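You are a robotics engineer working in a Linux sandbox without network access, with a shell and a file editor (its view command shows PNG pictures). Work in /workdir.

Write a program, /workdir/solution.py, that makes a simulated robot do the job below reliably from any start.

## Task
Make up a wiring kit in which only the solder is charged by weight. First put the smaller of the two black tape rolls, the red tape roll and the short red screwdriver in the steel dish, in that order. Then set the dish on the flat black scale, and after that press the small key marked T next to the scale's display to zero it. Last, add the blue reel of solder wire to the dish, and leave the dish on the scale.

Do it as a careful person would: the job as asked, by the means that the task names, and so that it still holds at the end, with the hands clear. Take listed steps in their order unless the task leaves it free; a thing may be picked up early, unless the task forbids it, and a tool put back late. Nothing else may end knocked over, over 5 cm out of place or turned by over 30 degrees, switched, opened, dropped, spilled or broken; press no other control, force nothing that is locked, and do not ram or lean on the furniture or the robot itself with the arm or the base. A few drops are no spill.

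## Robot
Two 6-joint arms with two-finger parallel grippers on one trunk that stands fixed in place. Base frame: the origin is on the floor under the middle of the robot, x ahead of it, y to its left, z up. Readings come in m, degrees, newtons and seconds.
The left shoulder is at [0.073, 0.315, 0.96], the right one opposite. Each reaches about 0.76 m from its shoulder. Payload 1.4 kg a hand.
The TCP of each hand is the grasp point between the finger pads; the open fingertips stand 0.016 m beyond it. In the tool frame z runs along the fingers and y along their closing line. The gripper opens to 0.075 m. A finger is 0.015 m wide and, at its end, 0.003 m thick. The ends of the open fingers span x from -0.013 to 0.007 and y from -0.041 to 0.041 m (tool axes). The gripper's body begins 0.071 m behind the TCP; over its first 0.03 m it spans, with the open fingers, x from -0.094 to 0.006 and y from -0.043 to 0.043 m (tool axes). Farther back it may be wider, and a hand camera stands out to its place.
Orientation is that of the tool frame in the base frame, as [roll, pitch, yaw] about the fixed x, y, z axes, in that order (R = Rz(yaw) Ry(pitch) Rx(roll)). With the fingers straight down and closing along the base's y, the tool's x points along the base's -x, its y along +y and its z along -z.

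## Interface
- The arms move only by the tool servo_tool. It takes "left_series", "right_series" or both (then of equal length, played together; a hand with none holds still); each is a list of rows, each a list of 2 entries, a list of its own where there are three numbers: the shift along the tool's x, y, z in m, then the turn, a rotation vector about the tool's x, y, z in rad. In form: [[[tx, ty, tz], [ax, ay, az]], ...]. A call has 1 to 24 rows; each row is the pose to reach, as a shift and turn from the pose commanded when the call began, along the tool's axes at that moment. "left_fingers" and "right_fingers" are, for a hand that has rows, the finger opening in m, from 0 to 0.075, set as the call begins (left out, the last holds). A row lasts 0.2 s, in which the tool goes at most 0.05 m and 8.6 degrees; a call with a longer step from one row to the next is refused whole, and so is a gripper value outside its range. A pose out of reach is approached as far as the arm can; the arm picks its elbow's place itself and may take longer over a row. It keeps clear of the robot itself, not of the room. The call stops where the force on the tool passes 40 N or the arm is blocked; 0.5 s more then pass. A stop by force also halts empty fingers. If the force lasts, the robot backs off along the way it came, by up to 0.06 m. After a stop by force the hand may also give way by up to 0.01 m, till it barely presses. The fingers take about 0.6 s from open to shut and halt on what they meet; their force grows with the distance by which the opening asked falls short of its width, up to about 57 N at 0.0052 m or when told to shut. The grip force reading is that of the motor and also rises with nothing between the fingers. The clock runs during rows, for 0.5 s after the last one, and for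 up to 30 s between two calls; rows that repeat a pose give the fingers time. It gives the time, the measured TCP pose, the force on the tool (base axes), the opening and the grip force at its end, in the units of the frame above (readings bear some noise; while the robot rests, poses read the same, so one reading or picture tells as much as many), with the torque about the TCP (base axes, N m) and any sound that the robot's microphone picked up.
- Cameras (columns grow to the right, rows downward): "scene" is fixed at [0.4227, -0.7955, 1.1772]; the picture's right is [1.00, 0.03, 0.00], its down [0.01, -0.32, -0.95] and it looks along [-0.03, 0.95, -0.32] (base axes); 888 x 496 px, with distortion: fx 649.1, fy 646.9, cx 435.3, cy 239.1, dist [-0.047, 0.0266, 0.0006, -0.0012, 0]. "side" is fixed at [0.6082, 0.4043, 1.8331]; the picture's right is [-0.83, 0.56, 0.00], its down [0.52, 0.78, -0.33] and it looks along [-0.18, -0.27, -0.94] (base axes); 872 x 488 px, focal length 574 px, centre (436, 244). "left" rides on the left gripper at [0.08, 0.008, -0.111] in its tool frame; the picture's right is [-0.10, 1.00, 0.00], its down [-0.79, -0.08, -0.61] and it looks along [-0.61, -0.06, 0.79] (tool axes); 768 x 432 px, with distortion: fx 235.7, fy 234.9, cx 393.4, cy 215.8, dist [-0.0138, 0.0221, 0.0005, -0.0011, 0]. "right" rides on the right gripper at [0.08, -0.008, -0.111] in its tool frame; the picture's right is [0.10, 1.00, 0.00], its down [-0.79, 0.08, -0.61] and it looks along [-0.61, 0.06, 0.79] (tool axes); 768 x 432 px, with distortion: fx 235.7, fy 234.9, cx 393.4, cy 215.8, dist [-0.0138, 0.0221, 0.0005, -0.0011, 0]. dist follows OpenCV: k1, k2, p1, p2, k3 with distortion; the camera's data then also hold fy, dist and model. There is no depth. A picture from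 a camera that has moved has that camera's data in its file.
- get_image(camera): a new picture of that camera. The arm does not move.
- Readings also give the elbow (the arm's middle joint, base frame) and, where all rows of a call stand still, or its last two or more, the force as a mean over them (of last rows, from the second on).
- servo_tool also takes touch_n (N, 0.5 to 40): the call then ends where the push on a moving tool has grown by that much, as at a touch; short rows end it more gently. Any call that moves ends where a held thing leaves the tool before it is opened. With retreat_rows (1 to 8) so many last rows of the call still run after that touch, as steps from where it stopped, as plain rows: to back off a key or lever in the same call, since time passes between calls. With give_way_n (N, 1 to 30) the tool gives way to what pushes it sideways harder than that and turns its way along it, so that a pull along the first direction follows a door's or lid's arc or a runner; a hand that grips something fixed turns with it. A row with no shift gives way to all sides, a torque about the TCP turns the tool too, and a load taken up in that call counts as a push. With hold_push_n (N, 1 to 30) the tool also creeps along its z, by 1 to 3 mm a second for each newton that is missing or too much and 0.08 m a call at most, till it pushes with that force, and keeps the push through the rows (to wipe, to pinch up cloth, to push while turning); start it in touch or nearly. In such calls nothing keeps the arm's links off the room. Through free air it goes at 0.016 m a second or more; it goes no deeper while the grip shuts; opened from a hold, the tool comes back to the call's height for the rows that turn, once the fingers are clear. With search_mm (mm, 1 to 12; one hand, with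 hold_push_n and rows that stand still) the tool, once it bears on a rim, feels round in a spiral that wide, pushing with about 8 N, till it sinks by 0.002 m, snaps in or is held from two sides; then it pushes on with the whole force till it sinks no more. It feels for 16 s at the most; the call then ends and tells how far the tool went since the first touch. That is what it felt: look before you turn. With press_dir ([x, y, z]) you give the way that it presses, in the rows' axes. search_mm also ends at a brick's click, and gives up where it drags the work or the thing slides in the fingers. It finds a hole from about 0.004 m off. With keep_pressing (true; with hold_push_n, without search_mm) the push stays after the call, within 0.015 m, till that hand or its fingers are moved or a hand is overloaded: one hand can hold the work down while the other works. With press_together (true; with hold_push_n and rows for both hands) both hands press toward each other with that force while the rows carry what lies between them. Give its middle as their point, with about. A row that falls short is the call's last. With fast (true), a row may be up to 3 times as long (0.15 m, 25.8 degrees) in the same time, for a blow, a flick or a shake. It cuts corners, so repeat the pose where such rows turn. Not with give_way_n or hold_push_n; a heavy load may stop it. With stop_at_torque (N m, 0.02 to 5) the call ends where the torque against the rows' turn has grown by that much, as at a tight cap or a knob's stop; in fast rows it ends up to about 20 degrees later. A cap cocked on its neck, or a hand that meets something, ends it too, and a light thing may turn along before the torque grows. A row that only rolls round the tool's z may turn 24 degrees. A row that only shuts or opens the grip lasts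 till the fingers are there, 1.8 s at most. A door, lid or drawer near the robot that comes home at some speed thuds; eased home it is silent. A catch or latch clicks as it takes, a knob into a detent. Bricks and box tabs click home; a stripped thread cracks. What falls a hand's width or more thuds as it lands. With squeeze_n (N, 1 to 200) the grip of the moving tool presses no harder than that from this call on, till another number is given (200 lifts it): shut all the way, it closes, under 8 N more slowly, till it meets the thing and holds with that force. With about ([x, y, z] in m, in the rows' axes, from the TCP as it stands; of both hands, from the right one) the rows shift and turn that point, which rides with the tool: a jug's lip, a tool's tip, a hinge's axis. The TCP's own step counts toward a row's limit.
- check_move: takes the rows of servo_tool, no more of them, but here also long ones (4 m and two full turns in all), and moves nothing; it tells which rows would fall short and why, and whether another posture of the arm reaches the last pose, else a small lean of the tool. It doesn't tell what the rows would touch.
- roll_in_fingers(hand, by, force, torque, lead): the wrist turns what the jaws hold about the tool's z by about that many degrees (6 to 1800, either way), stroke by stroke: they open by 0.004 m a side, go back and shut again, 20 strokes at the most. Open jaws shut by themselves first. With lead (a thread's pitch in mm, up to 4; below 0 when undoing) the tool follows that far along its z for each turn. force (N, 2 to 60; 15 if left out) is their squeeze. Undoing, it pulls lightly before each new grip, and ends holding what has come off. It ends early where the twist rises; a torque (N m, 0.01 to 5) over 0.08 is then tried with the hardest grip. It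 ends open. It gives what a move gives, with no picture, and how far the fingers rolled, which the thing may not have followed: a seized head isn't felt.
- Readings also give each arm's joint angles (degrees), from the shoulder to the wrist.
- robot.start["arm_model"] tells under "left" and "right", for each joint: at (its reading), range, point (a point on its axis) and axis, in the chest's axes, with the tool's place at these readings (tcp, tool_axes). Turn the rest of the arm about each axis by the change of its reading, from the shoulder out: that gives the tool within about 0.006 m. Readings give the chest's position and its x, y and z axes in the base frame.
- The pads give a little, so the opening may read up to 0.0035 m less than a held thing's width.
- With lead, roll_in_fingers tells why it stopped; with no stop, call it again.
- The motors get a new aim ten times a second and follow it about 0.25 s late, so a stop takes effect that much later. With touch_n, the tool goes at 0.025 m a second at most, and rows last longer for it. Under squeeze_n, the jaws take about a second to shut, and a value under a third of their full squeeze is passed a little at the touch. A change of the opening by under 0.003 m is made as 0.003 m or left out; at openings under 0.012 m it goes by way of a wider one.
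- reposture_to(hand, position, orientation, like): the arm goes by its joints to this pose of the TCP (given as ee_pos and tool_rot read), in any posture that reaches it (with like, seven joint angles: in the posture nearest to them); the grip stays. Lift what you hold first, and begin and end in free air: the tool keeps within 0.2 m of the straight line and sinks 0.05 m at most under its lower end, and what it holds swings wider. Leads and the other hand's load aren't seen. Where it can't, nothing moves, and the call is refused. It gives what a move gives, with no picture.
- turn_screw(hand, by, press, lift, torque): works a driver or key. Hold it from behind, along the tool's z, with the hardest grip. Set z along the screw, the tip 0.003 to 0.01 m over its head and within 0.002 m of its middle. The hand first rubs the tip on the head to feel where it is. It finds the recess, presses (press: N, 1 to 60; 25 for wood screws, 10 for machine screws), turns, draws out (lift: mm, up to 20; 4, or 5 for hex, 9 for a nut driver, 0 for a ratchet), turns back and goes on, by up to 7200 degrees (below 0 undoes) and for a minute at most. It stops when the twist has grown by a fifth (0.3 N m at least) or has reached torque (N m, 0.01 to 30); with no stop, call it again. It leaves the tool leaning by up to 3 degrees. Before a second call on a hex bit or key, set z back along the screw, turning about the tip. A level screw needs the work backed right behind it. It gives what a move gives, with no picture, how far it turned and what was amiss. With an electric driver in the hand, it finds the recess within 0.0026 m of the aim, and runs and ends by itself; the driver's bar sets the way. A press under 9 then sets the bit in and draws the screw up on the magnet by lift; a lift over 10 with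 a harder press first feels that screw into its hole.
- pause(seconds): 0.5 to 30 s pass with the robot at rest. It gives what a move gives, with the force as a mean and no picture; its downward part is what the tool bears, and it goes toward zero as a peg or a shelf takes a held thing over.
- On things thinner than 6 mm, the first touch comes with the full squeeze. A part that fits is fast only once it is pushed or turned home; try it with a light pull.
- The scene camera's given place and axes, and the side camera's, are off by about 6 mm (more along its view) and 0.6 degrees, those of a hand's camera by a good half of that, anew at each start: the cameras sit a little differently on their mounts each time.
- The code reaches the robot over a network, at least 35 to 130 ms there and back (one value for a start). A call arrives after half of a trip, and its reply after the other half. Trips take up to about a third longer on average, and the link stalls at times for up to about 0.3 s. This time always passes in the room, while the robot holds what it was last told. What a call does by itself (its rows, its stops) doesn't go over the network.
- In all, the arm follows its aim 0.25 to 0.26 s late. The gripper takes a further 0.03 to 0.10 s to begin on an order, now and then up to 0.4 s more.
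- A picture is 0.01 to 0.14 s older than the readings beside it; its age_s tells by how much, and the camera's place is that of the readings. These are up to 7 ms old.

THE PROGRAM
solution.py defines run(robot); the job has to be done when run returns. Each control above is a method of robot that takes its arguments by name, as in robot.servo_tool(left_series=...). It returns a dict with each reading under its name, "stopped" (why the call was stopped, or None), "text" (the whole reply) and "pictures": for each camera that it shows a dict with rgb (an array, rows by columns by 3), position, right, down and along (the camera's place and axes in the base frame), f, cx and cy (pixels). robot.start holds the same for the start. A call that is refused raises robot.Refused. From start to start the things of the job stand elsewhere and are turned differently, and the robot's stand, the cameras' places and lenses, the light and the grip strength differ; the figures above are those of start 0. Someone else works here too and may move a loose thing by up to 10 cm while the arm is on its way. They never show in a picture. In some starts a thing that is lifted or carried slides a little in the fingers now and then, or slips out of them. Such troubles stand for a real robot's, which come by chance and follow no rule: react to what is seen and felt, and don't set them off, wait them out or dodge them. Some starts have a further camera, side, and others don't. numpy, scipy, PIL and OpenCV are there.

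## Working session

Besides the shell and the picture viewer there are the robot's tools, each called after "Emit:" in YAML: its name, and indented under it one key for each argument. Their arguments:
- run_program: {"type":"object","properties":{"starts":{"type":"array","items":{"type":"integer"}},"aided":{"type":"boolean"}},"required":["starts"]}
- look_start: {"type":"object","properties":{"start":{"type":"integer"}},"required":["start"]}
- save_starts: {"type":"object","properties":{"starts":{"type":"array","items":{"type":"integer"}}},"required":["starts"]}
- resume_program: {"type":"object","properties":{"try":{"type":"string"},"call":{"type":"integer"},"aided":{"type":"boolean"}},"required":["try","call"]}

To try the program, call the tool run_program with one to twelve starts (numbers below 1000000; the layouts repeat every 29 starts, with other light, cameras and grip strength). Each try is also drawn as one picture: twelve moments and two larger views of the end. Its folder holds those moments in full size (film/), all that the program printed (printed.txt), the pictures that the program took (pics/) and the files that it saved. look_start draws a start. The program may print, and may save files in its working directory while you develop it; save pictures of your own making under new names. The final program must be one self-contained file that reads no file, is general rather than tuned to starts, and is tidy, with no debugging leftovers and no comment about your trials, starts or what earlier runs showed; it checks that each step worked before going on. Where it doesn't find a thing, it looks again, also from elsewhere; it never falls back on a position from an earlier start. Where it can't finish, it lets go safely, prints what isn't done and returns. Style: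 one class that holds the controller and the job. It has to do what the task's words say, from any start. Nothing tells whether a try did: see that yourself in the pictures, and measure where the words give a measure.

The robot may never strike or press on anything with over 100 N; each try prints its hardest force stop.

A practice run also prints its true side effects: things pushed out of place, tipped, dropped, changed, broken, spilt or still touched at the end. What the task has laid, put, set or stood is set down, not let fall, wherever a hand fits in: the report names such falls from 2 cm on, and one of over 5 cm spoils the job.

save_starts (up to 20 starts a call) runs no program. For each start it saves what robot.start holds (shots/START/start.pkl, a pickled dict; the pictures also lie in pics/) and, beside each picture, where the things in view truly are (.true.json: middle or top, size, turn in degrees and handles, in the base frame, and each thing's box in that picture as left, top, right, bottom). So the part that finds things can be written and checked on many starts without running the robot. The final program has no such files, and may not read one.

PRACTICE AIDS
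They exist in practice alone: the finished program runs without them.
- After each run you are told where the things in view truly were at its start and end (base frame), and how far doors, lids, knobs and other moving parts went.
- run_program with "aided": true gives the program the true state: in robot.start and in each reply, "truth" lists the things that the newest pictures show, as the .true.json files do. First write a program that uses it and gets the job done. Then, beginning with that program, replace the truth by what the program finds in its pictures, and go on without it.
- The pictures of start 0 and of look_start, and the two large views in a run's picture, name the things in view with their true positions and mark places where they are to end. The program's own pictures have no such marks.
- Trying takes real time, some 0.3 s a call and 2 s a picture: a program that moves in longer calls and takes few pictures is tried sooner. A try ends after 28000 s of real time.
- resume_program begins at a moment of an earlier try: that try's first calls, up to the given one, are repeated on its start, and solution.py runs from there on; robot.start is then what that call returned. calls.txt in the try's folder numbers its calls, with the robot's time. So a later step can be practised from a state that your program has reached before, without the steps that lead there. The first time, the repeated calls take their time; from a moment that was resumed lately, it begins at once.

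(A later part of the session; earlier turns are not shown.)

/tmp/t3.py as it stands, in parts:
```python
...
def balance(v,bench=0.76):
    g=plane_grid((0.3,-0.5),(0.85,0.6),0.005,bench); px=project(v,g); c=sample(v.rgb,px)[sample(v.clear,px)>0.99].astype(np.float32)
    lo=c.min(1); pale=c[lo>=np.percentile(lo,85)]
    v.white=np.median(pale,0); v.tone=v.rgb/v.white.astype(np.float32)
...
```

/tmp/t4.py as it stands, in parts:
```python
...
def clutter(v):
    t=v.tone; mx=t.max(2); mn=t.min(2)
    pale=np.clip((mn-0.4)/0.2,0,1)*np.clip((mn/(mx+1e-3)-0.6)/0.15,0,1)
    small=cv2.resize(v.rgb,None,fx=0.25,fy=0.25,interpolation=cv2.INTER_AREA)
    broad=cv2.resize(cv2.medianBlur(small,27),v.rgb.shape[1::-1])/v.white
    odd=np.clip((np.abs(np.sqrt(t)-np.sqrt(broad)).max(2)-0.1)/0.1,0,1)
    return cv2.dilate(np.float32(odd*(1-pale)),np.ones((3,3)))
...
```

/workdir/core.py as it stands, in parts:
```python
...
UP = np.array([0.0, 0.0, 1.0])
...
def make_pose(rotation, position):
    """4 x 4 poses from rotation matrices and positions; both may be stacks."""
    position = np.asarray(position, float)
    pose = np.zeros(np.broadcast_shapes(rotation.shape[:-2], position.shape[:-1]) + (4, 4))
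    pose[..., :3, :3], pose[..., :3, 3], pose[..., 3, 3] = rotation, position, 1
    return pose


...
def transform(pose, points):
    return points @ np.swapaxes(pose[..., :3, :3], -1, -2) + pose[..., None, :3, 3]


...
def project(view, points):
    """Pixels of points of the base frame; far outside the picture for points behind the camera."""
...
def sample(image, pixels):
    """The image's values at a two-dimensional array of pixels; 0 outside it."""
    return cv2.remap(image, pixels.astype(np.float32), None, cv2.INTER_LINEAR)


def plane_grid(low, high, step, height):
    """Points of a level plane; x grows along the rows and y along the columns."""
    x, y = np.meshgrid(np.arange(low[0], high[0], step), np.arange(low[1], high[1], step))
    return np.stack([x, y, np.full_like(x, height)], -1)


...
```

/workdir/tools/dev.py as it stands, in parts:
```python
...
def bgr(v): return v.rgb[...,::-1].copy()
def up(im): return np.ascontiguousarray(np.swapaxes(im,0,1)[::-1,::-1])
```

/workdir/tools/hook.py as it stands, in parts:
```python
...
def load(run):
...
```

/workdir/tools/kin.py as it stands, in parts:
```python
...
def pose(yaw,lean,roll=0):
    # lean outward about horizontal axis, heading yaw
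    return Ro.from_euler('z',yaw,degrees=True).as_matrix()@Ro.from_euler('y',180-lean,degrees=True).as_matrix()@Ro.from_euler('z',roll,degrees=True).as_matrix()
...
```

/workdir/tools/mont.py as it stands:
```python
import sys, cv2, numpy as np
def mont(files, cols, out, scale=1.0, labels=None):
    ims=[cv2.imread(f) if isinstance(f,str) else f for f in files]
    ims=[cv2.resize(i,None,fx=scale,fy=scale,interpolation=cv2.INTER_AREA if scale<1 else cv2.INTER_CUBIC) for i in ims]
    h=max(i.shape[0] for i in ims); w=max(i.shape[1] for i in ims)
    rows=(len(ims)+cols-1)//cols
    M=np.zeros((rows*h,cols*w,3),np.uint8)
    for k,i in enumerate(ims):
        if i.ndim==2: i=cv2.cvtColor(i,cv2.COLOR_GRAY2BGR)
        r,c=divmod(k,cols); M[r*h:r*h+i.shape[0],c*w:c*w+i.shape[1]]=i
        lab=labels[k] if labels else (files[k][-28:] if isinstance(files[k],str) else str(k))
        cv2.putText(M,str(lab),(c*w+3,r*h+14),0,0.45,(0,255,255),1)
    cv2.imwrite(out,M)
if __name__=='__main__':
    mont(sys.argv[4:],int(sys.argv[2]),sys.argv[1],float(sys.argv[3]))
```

View /workdir/view/a.png

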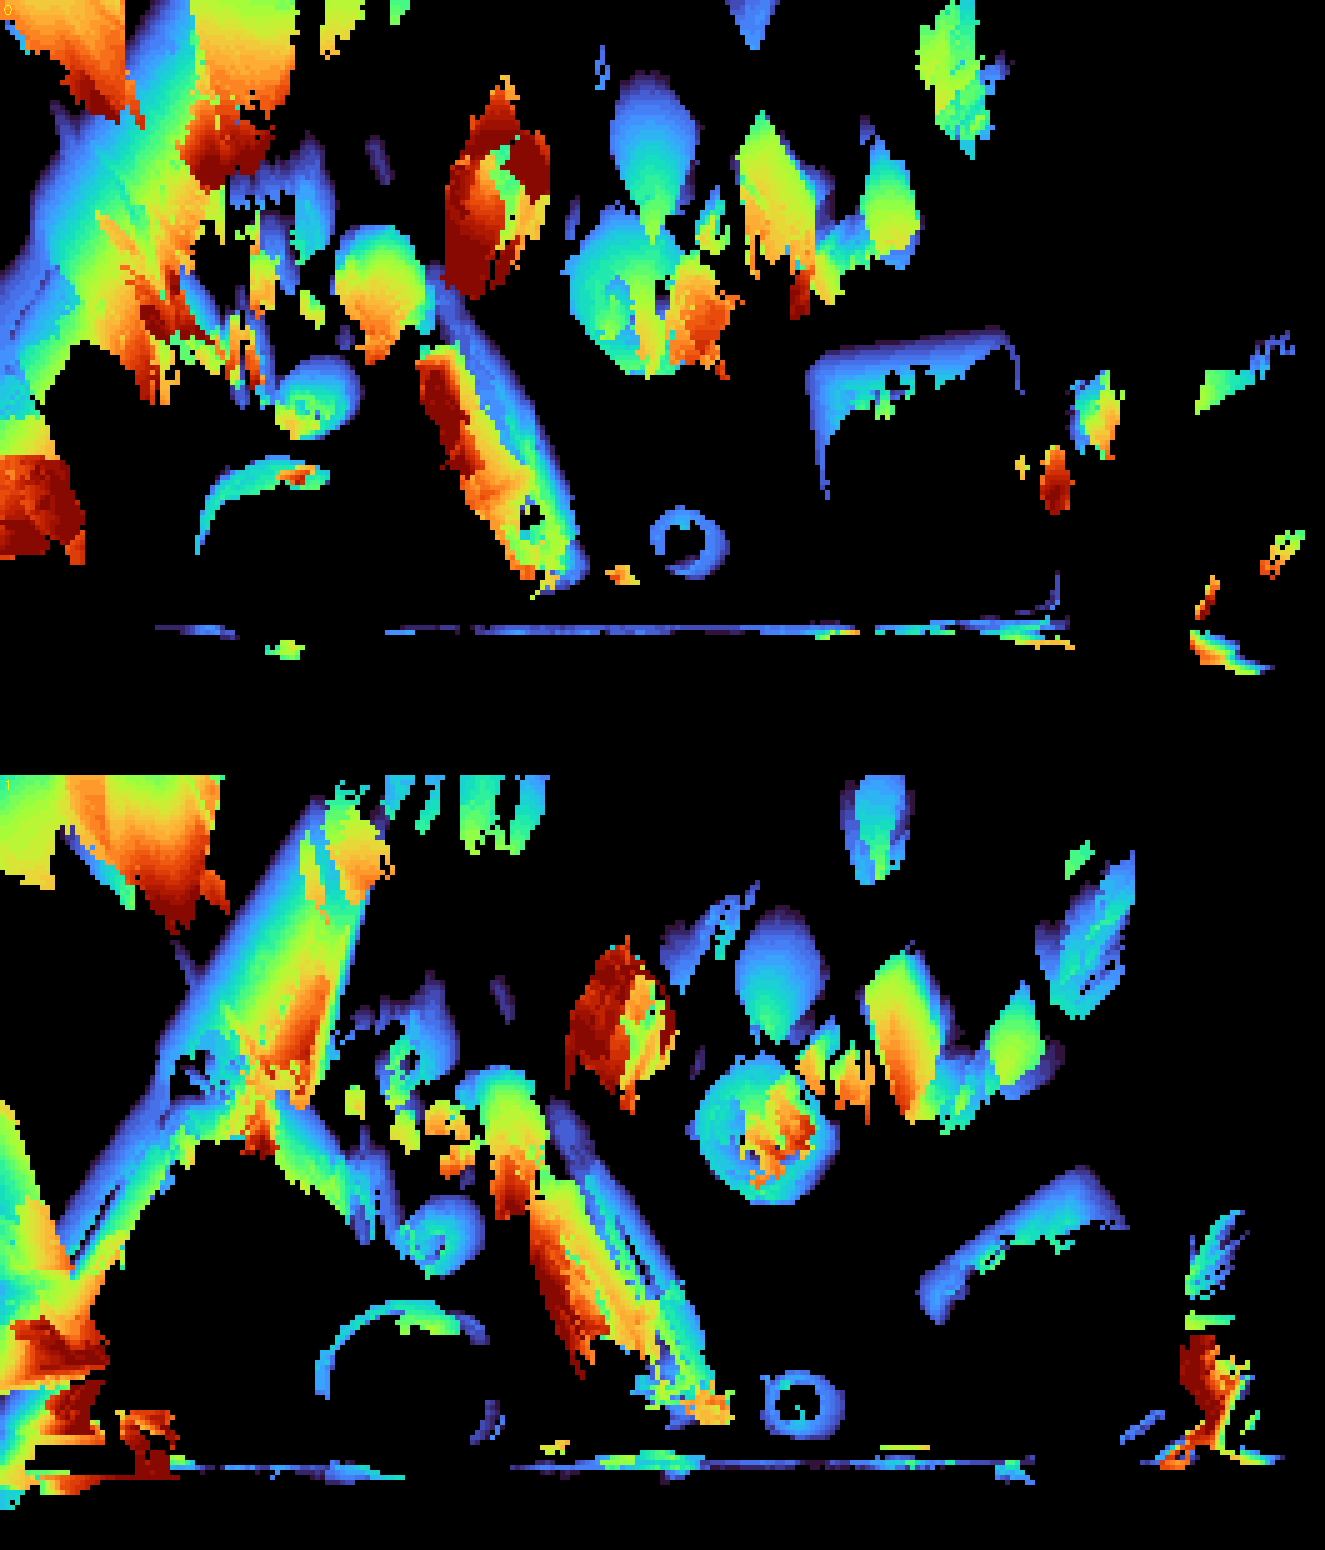

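```bash
cd /workdir; cat > /tmp/t5.py <<'E'
import sys; sys.path[:0]=['/workdir/tools','/tmp']
from dev import *; from t3 import balance; from t4 import clutter
def hull(V,low=(0.24,-0.5),high=(0.86,0.56),step=0.004):
    g=plane_grid(low,high,step,0.76); Z=np.arange(0.0,0.15,0.005); P=(g+Z[:,None,None,None]*UP).astype(np.float32); P2=P.reshape(-1,P.shape[2],3)
    tot=0;col=0
    for v in V:
        balance(v); c=clutter(v)*v.clear; px=project(v,P2); 
        t=cv2.erode(np.minimum(v.tone,1),np.ones((3,3))); hue=(t-t.mean(2,keepdims=True))/(t.max(2,keepdims=True)+0.25)
        d=P2-v.pose[:3,3].astype(np.float32); w=(d[...,2]**2/(d*d).sum(-1))[...,None]
        tot=tot+sample(np.dstack([c,v.clear]),px)*w
        col=col+sample(np.dstack([hue,(hue**2).sum(2)])*c[...,None],px)*w
    col/=tot[...,:1]+1e-6; sd=np.sqrt(np.maximum(col[...,3]-(col[...,:3]**2).sum(-1),0)).reshape(P.shape[:3])
    vol=(tot[...,0]/(tot[...,1]+0.15)).reshape(P.shape[:3])
    return Z,vol,sd
def show(Z,occ):
    lab=ndimage.label(occ,np.ones((3,3,3)))[0]; keep=np.unique(lab[:16]); cnt=np.bincount(lab.ravel()); occ=occ&np.isin(lab,keep)&(cnt[lab]>20)
    z=(occ*(Z[:,None,None]+1e-4)).max(0)
    col=cv2.applyColorMap(np.uint8(np.clip(z/0.15,0,1)*255),cv2.COLORMAP_TURBO); col[z==0]=0
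    return cv2.resize(up(col)[15:135,10:230],None,fx=3.4,fy=3.4,interpolation=cv2.INTER_NEAREST)
if __name__=='__main__':
  ims=[]
  for run in sys.argv[1:]:
    V,T,tr=pickle.load(open(run+'/views.pkl','rb')); t=time.time(); Z,vol,sd=hull(V); print(time.time()-t)
    pickle.dump((Z,vol,sd),open(run+'/vol.pkl','wb'))
    ims+=[show(Z,vol-0.6*sd>0.70),show(Z,vol-1.2*sd>0.60)]
  mont(ims,2,'view/a.png')
E
python3 /tmp/t5.py runs/009_start1 runs/009_start3 runs/009_start9
```

```text
13.508450031280518
13.158193111419678
11.21808671951294
```

View /workdir/view/a.png

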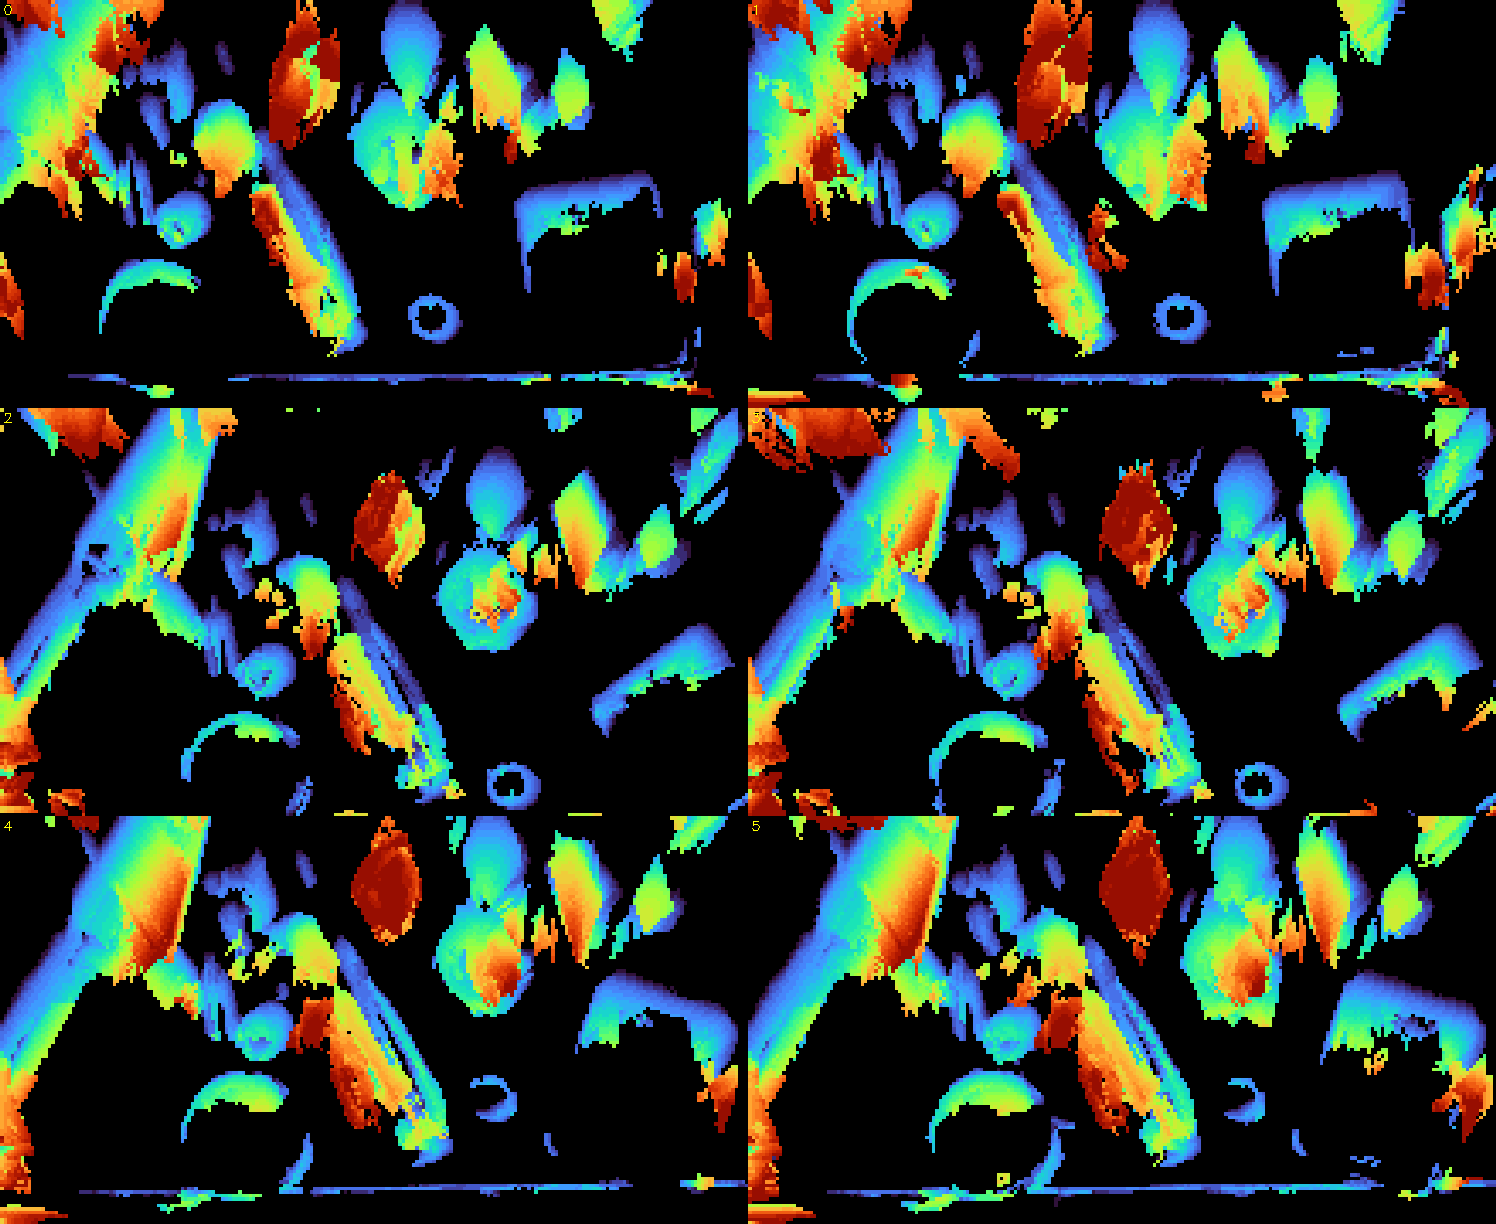

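```bash
cd /workdir; cat > /tmp/t6.py <<'E'
import sys; sys.path[:0]=['/workdir/tools','/tmp']
from dev import *; from t3 import balance; from t5 import show
def clutter(v):
    t=v.tone; mx=t.max(2); mn=t.min(2)
    pale=np.clip((mn-0.4)/0.2,0,1)*np.clip((mn/(mx+1e-3)-0.6)/0.15,0,1)
    small=cv2.resize(v.rgb,None,fx=0.25,fy=0.25,interpolation=cv2.INTER_AREA)
    broad=cv2.resize(cv2.medianBlur(small,27),v.rgb.shape[1::-1])/v.white
    odd=np.clip((np.abs(np.sqrt(t)-np.sqrt(broad)).max(2)-0.1)/0.1,0,1)
    sure=np.maximum(pale,(1-odd)*np.where(broad.max(2)>0.4,1,0.35))
    sure=cv2.dilate(cv2.erode(np.float32(sure),np.ones((5,5))),np.ones((3,3)))
    return np.float32(0.2*(1-sure)-1.0*sure)*v.clear
def hull(V,low=(0.24,-0.5),high=(0.86,0.56),step=0.004):
    g=plane_grid(low,high,step,0.76); Z=np.arange(0.0,0.15,0.005); P=(g+Z[:,None,None,None]*UP).astype(np.float32); P2=P.reshape(-1,P.shape[2],3)
    out=[]
    for v in V:
        balance(v); out.append(sample(clutter(v),project(v,P2)).reshape(P.shape[:3]))
    return Z,out
if __name__=='__main__':
  ims=[]
  for run in sys.argv[1:]:
    V,T,tr=pickle.load(open(run+'/views.pkl','rb')); t=time.time(); Z,o=hull(V+T); print(time.time()-t)
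    ims+=[show(Z,sum(o[:len(V)])>0.7),show(Z,sum(o)>0.7)]
  mont(ims,2,'view/a.png')
E
python3 /tmp/t6.py runs/009_start1 runs/009_start3 runs/009_start9
```

```text
13.345583438873291
10.909857988357544
8.698278188705444
```

View /workdir/view/a.png

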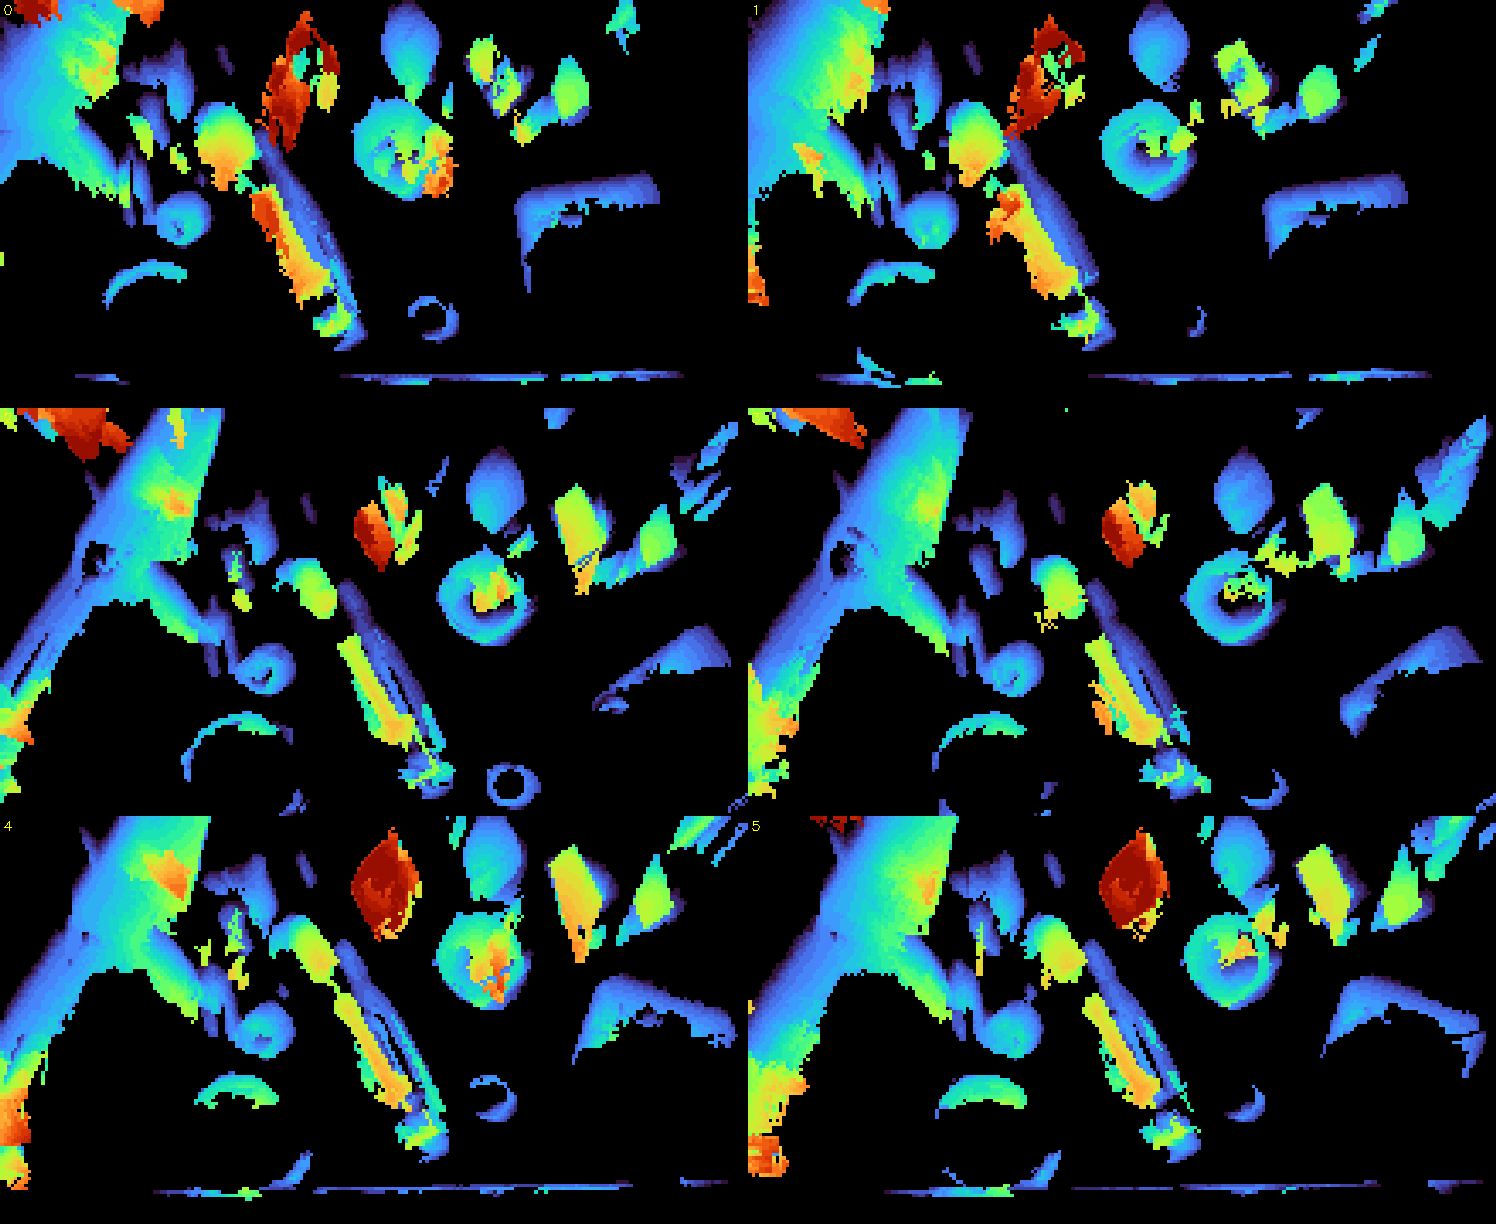

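```bash
cd /workdir; cat > /tmp/t7.py <<'E'
import sys; sys.path[:0]=['/workdir/tools','/tmp']
from dev import *
def crop(v,c,r,n=300):
    g=plane_grid(np.array(c[:2])-r,np.array(c[:2])+r,2*r/n,c[2]); return up(cv2.remap(bgr(v),np.float32(project(v,g)),None,cv2.INTER_CUBIC))
if __name__=='__main__':
  V,T,tr=pickle.load(open('runs/009_start3/views.pkl','rb')); A=V+T
  c=np.array(tr['short screwdriver']['centre']); d=np.array(tr['steel parts dish']['centre'])
  ims=[crop(A[i],c+[0,0,0.002],0.06) for i in (4,5,1,22,23)]+[crop(A[i],d+[0,0,0.021],0.09) for i in (0,2,6,7,9)]
  V,T,tr=pickle.load(open('runs/009_start1/views.pkl','rb')); A=V+T
  c=np.array(tr['solder reel']['centre']); t=np.array(tr['black tape']['centre'])
  ims+=[crop(A[i],c+[0,0,0.005],0.05) for i in (7,9,16,17,18)]+[crop(A[i],t+[0,0,0.009],0.05) for i in (1,4,20,21,22)]
  mont(ims,5,'view/a.png')
E
python3 /tmp/t7.py; python3 - <<'E'
import cv2
ims=[cv2.resize(cv2.imread(f'/workdir/shots/{s}/pics/000_scene.png'),None,fx=1,fy=1) for s in (2,3,5,8)]
import sys; sys.path.insert(0,'/workdir/tools')
import json
from mont import mont
out=[]
for s in range(29):
    d=json.load(open(f'/workdir/shots/{s}/pics/000_scene.true.json')); d=d if isinstance(d,list) else d.get('things',d)
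    for t in d:
        if t['name']=='steel parts dish':
            l,tp,r,b=t['box']; im=cv2.imread(f'/workdir/shots/{s}/pics/000_scene.png')[max(0,tp-8):b+10,max(0,l-8):r+8]
            out.append(((b-tp)/(r-l),s,cv2.resize(im,None,fx=370/im.shape[1],fy=370/im.shape[1],interpolation=cv2.INTER_CUBIC)))
out.sort(key=lambda x:x[0]); mont([o[2] for o in out[:8]],4,'/workdir/view/b.png',1.0,[o[1] for o in out[:8]])
E
```

```text
(no output)
```

View /workdir/view/a.png

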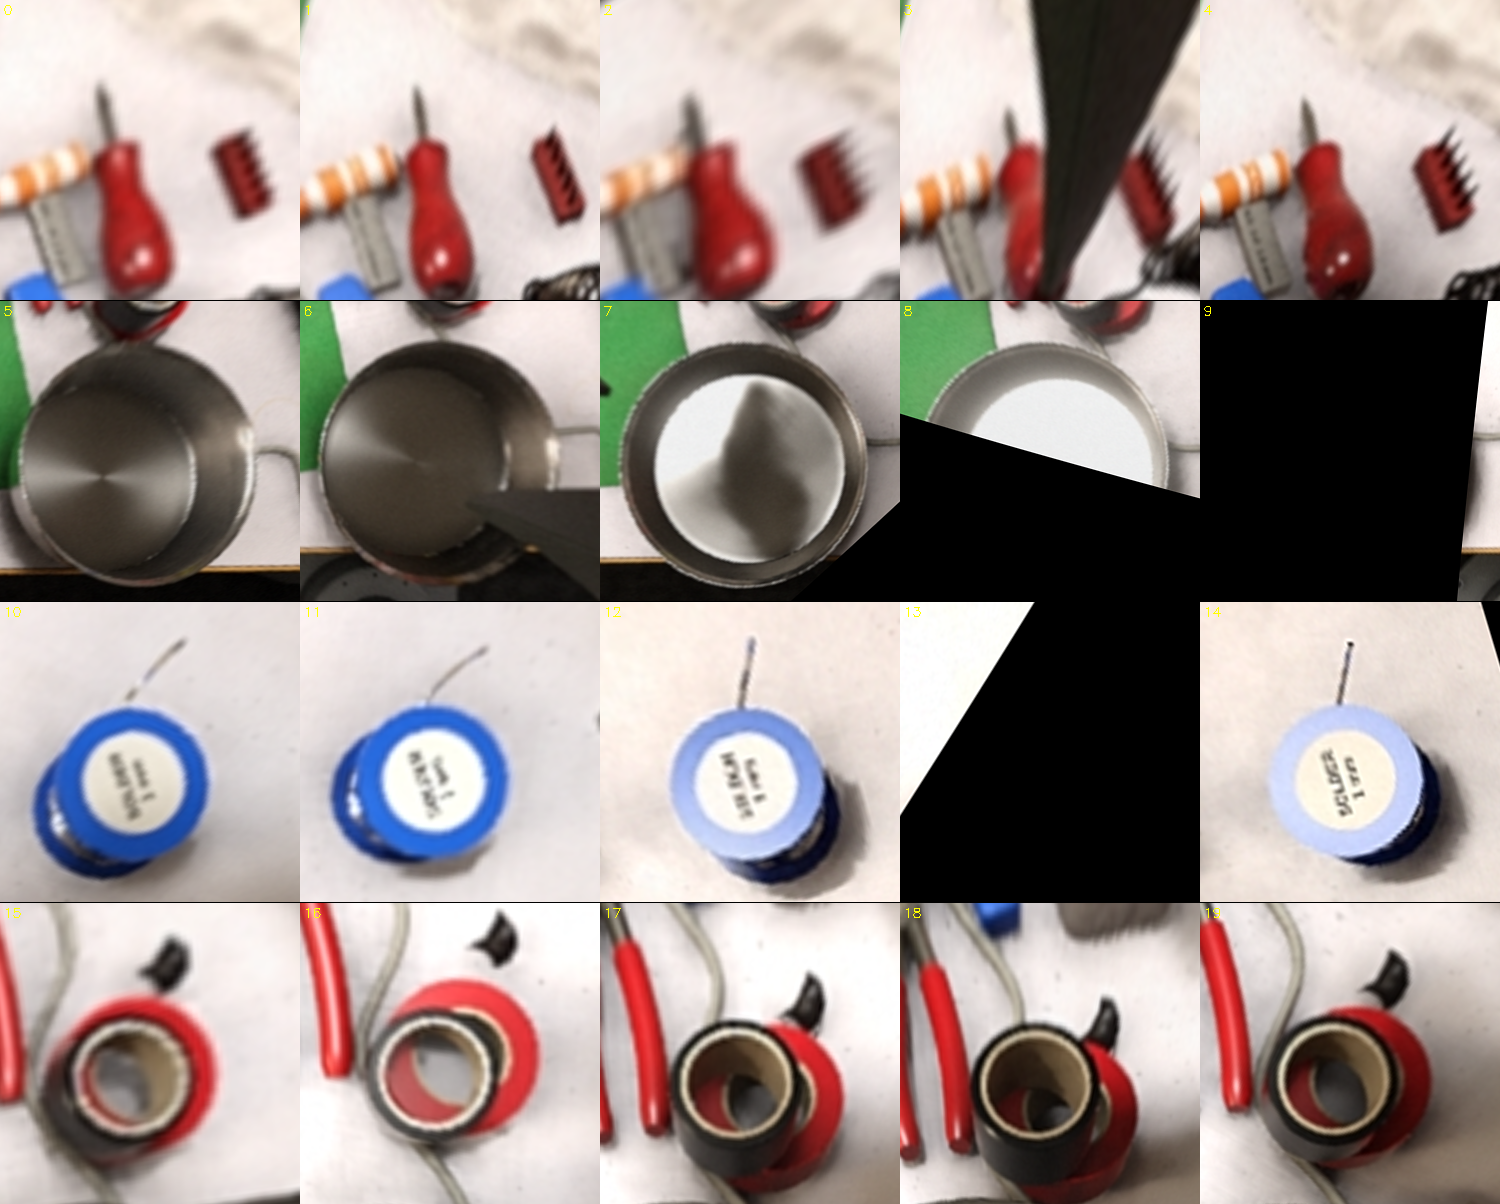

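View /workdir/view/b.png

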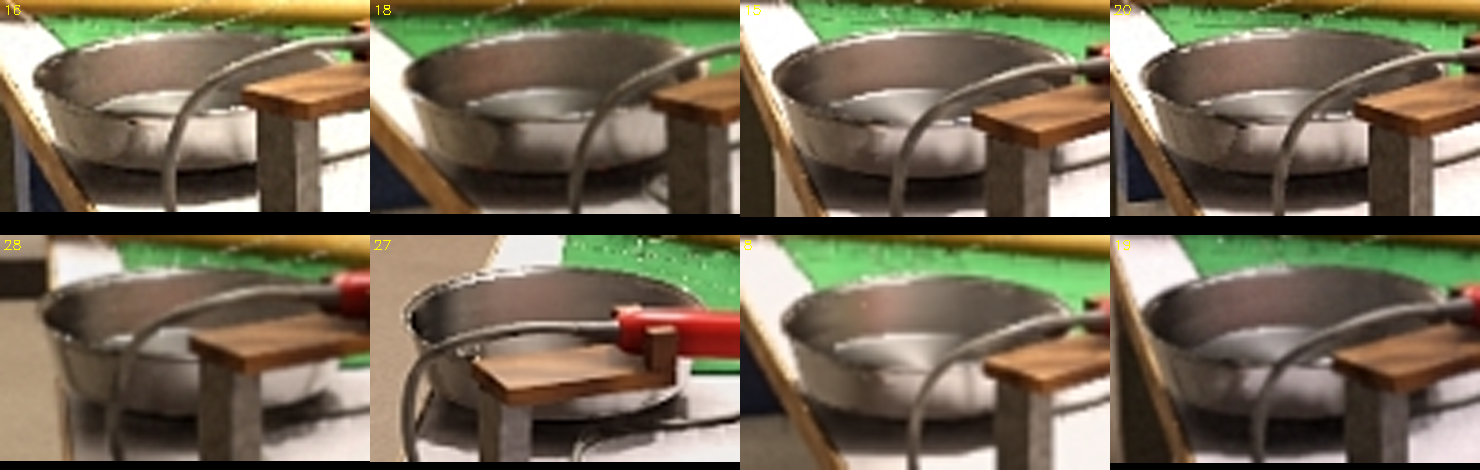

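```bash
cd /workdir; cat > /tmp/t8.py <<'E'
import sys; sys.path[:0]=['/workdir/tools','/tmp']
from dev import *; from t3 import balance
def rcrop(v,c,yaw,lo,hi,step):
    g=plane_grid(lo,hi,step,0); P=make_pose(Rotation.from_euler('z',yaw,degrees=True).as_matrix(),c)
    return cv2.remap(bgr(v),np.float32(project(v,transform(P,g))),None,cv2.INTER_CUBIC)[::-1].copy()
if __name__=='__main__':
  ims=[];big=[]
  for run,I in (('009_start1',(12,26,28)),('009_start3',(12,26,29)),('009_start9',(7,12,26)),('009_start19',(11,12,29)),('009_start12',(10,13,26))):
    V,T,tr=pickle.load(open(f'runs/{run}/views.pkl','rb')); A=V+T; s=tr['kitchen scale']; c=np.array(s['centre'])+[0,0,0.009]
    k=np.array(tr['kitchen scale tare button']['centre'])-c; print(run,Rotation.from_euler('z',-s['yaw'],degrees=True).apply(k)*1e3)
    for i in I:
        v=A[i]; balance(v); im=rcrop(v,c,s['yaw'],(-0.1,-0.125),(0.1,-0.045),0.0004); ims.append(im)
        print('   lcd',(np.median(im[85:95,190:310].reshape(-1,3),0)[::-1]/v.white).round(2).tolist(),v.white)
  mont(ims,3,'view/a.png')
E
python3 /tmp/t8.py
```

```text
009_start1 [ 55.  -85.3   1. ]
   lcd [0.75, 0.78, 0.69] [255. 253. 246.]
   lcd [0.75, 0.79, 0.72] [241. 235. 225.]
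   lcd [0.78, 0.81, 0.74] [254. 247. 237.]
009_start3 [ 54.5 -86.6   1. ]
   lcd [0.7, 0.77, 0.69] [254. 240. 237.]
   lcd [0.74, 0.81, 0.73] [252. 242. 239.]
   lcd [0.73, 0.79, 0.71] [245. 235. 232.]
009_start9 [ 54.9 -86.4   1. ]
   lcd [0.73, 0.78, 0.72] [236. 226. 225.]
   lcd [0.77, 0.82, 0.72] [255. 255. 252.]
   lcd [0.81, 0.85, 0.75] [255. 255. 252.]
009_start19 [ 55.7 -85.7   1. ]
   lcd [0.82, 0.85, 0.8] [235. 245. 251.]
   lcd [0.67, 0.75, 0.69] [250. 249. 254.]
   lcd [0.72, 0.78, 0.74] [253. 253. 254.]
009_start12 [ 54.2 -86.    1. ]
   lcd [1.0, 1.0, 1.0] [255. 255. 255.]
   lcd [0.13, 0.16, 0.13] [252. 249. 248.]
   lcd [0.1, 0.1, 0.1] [253. 252. 250.]
```

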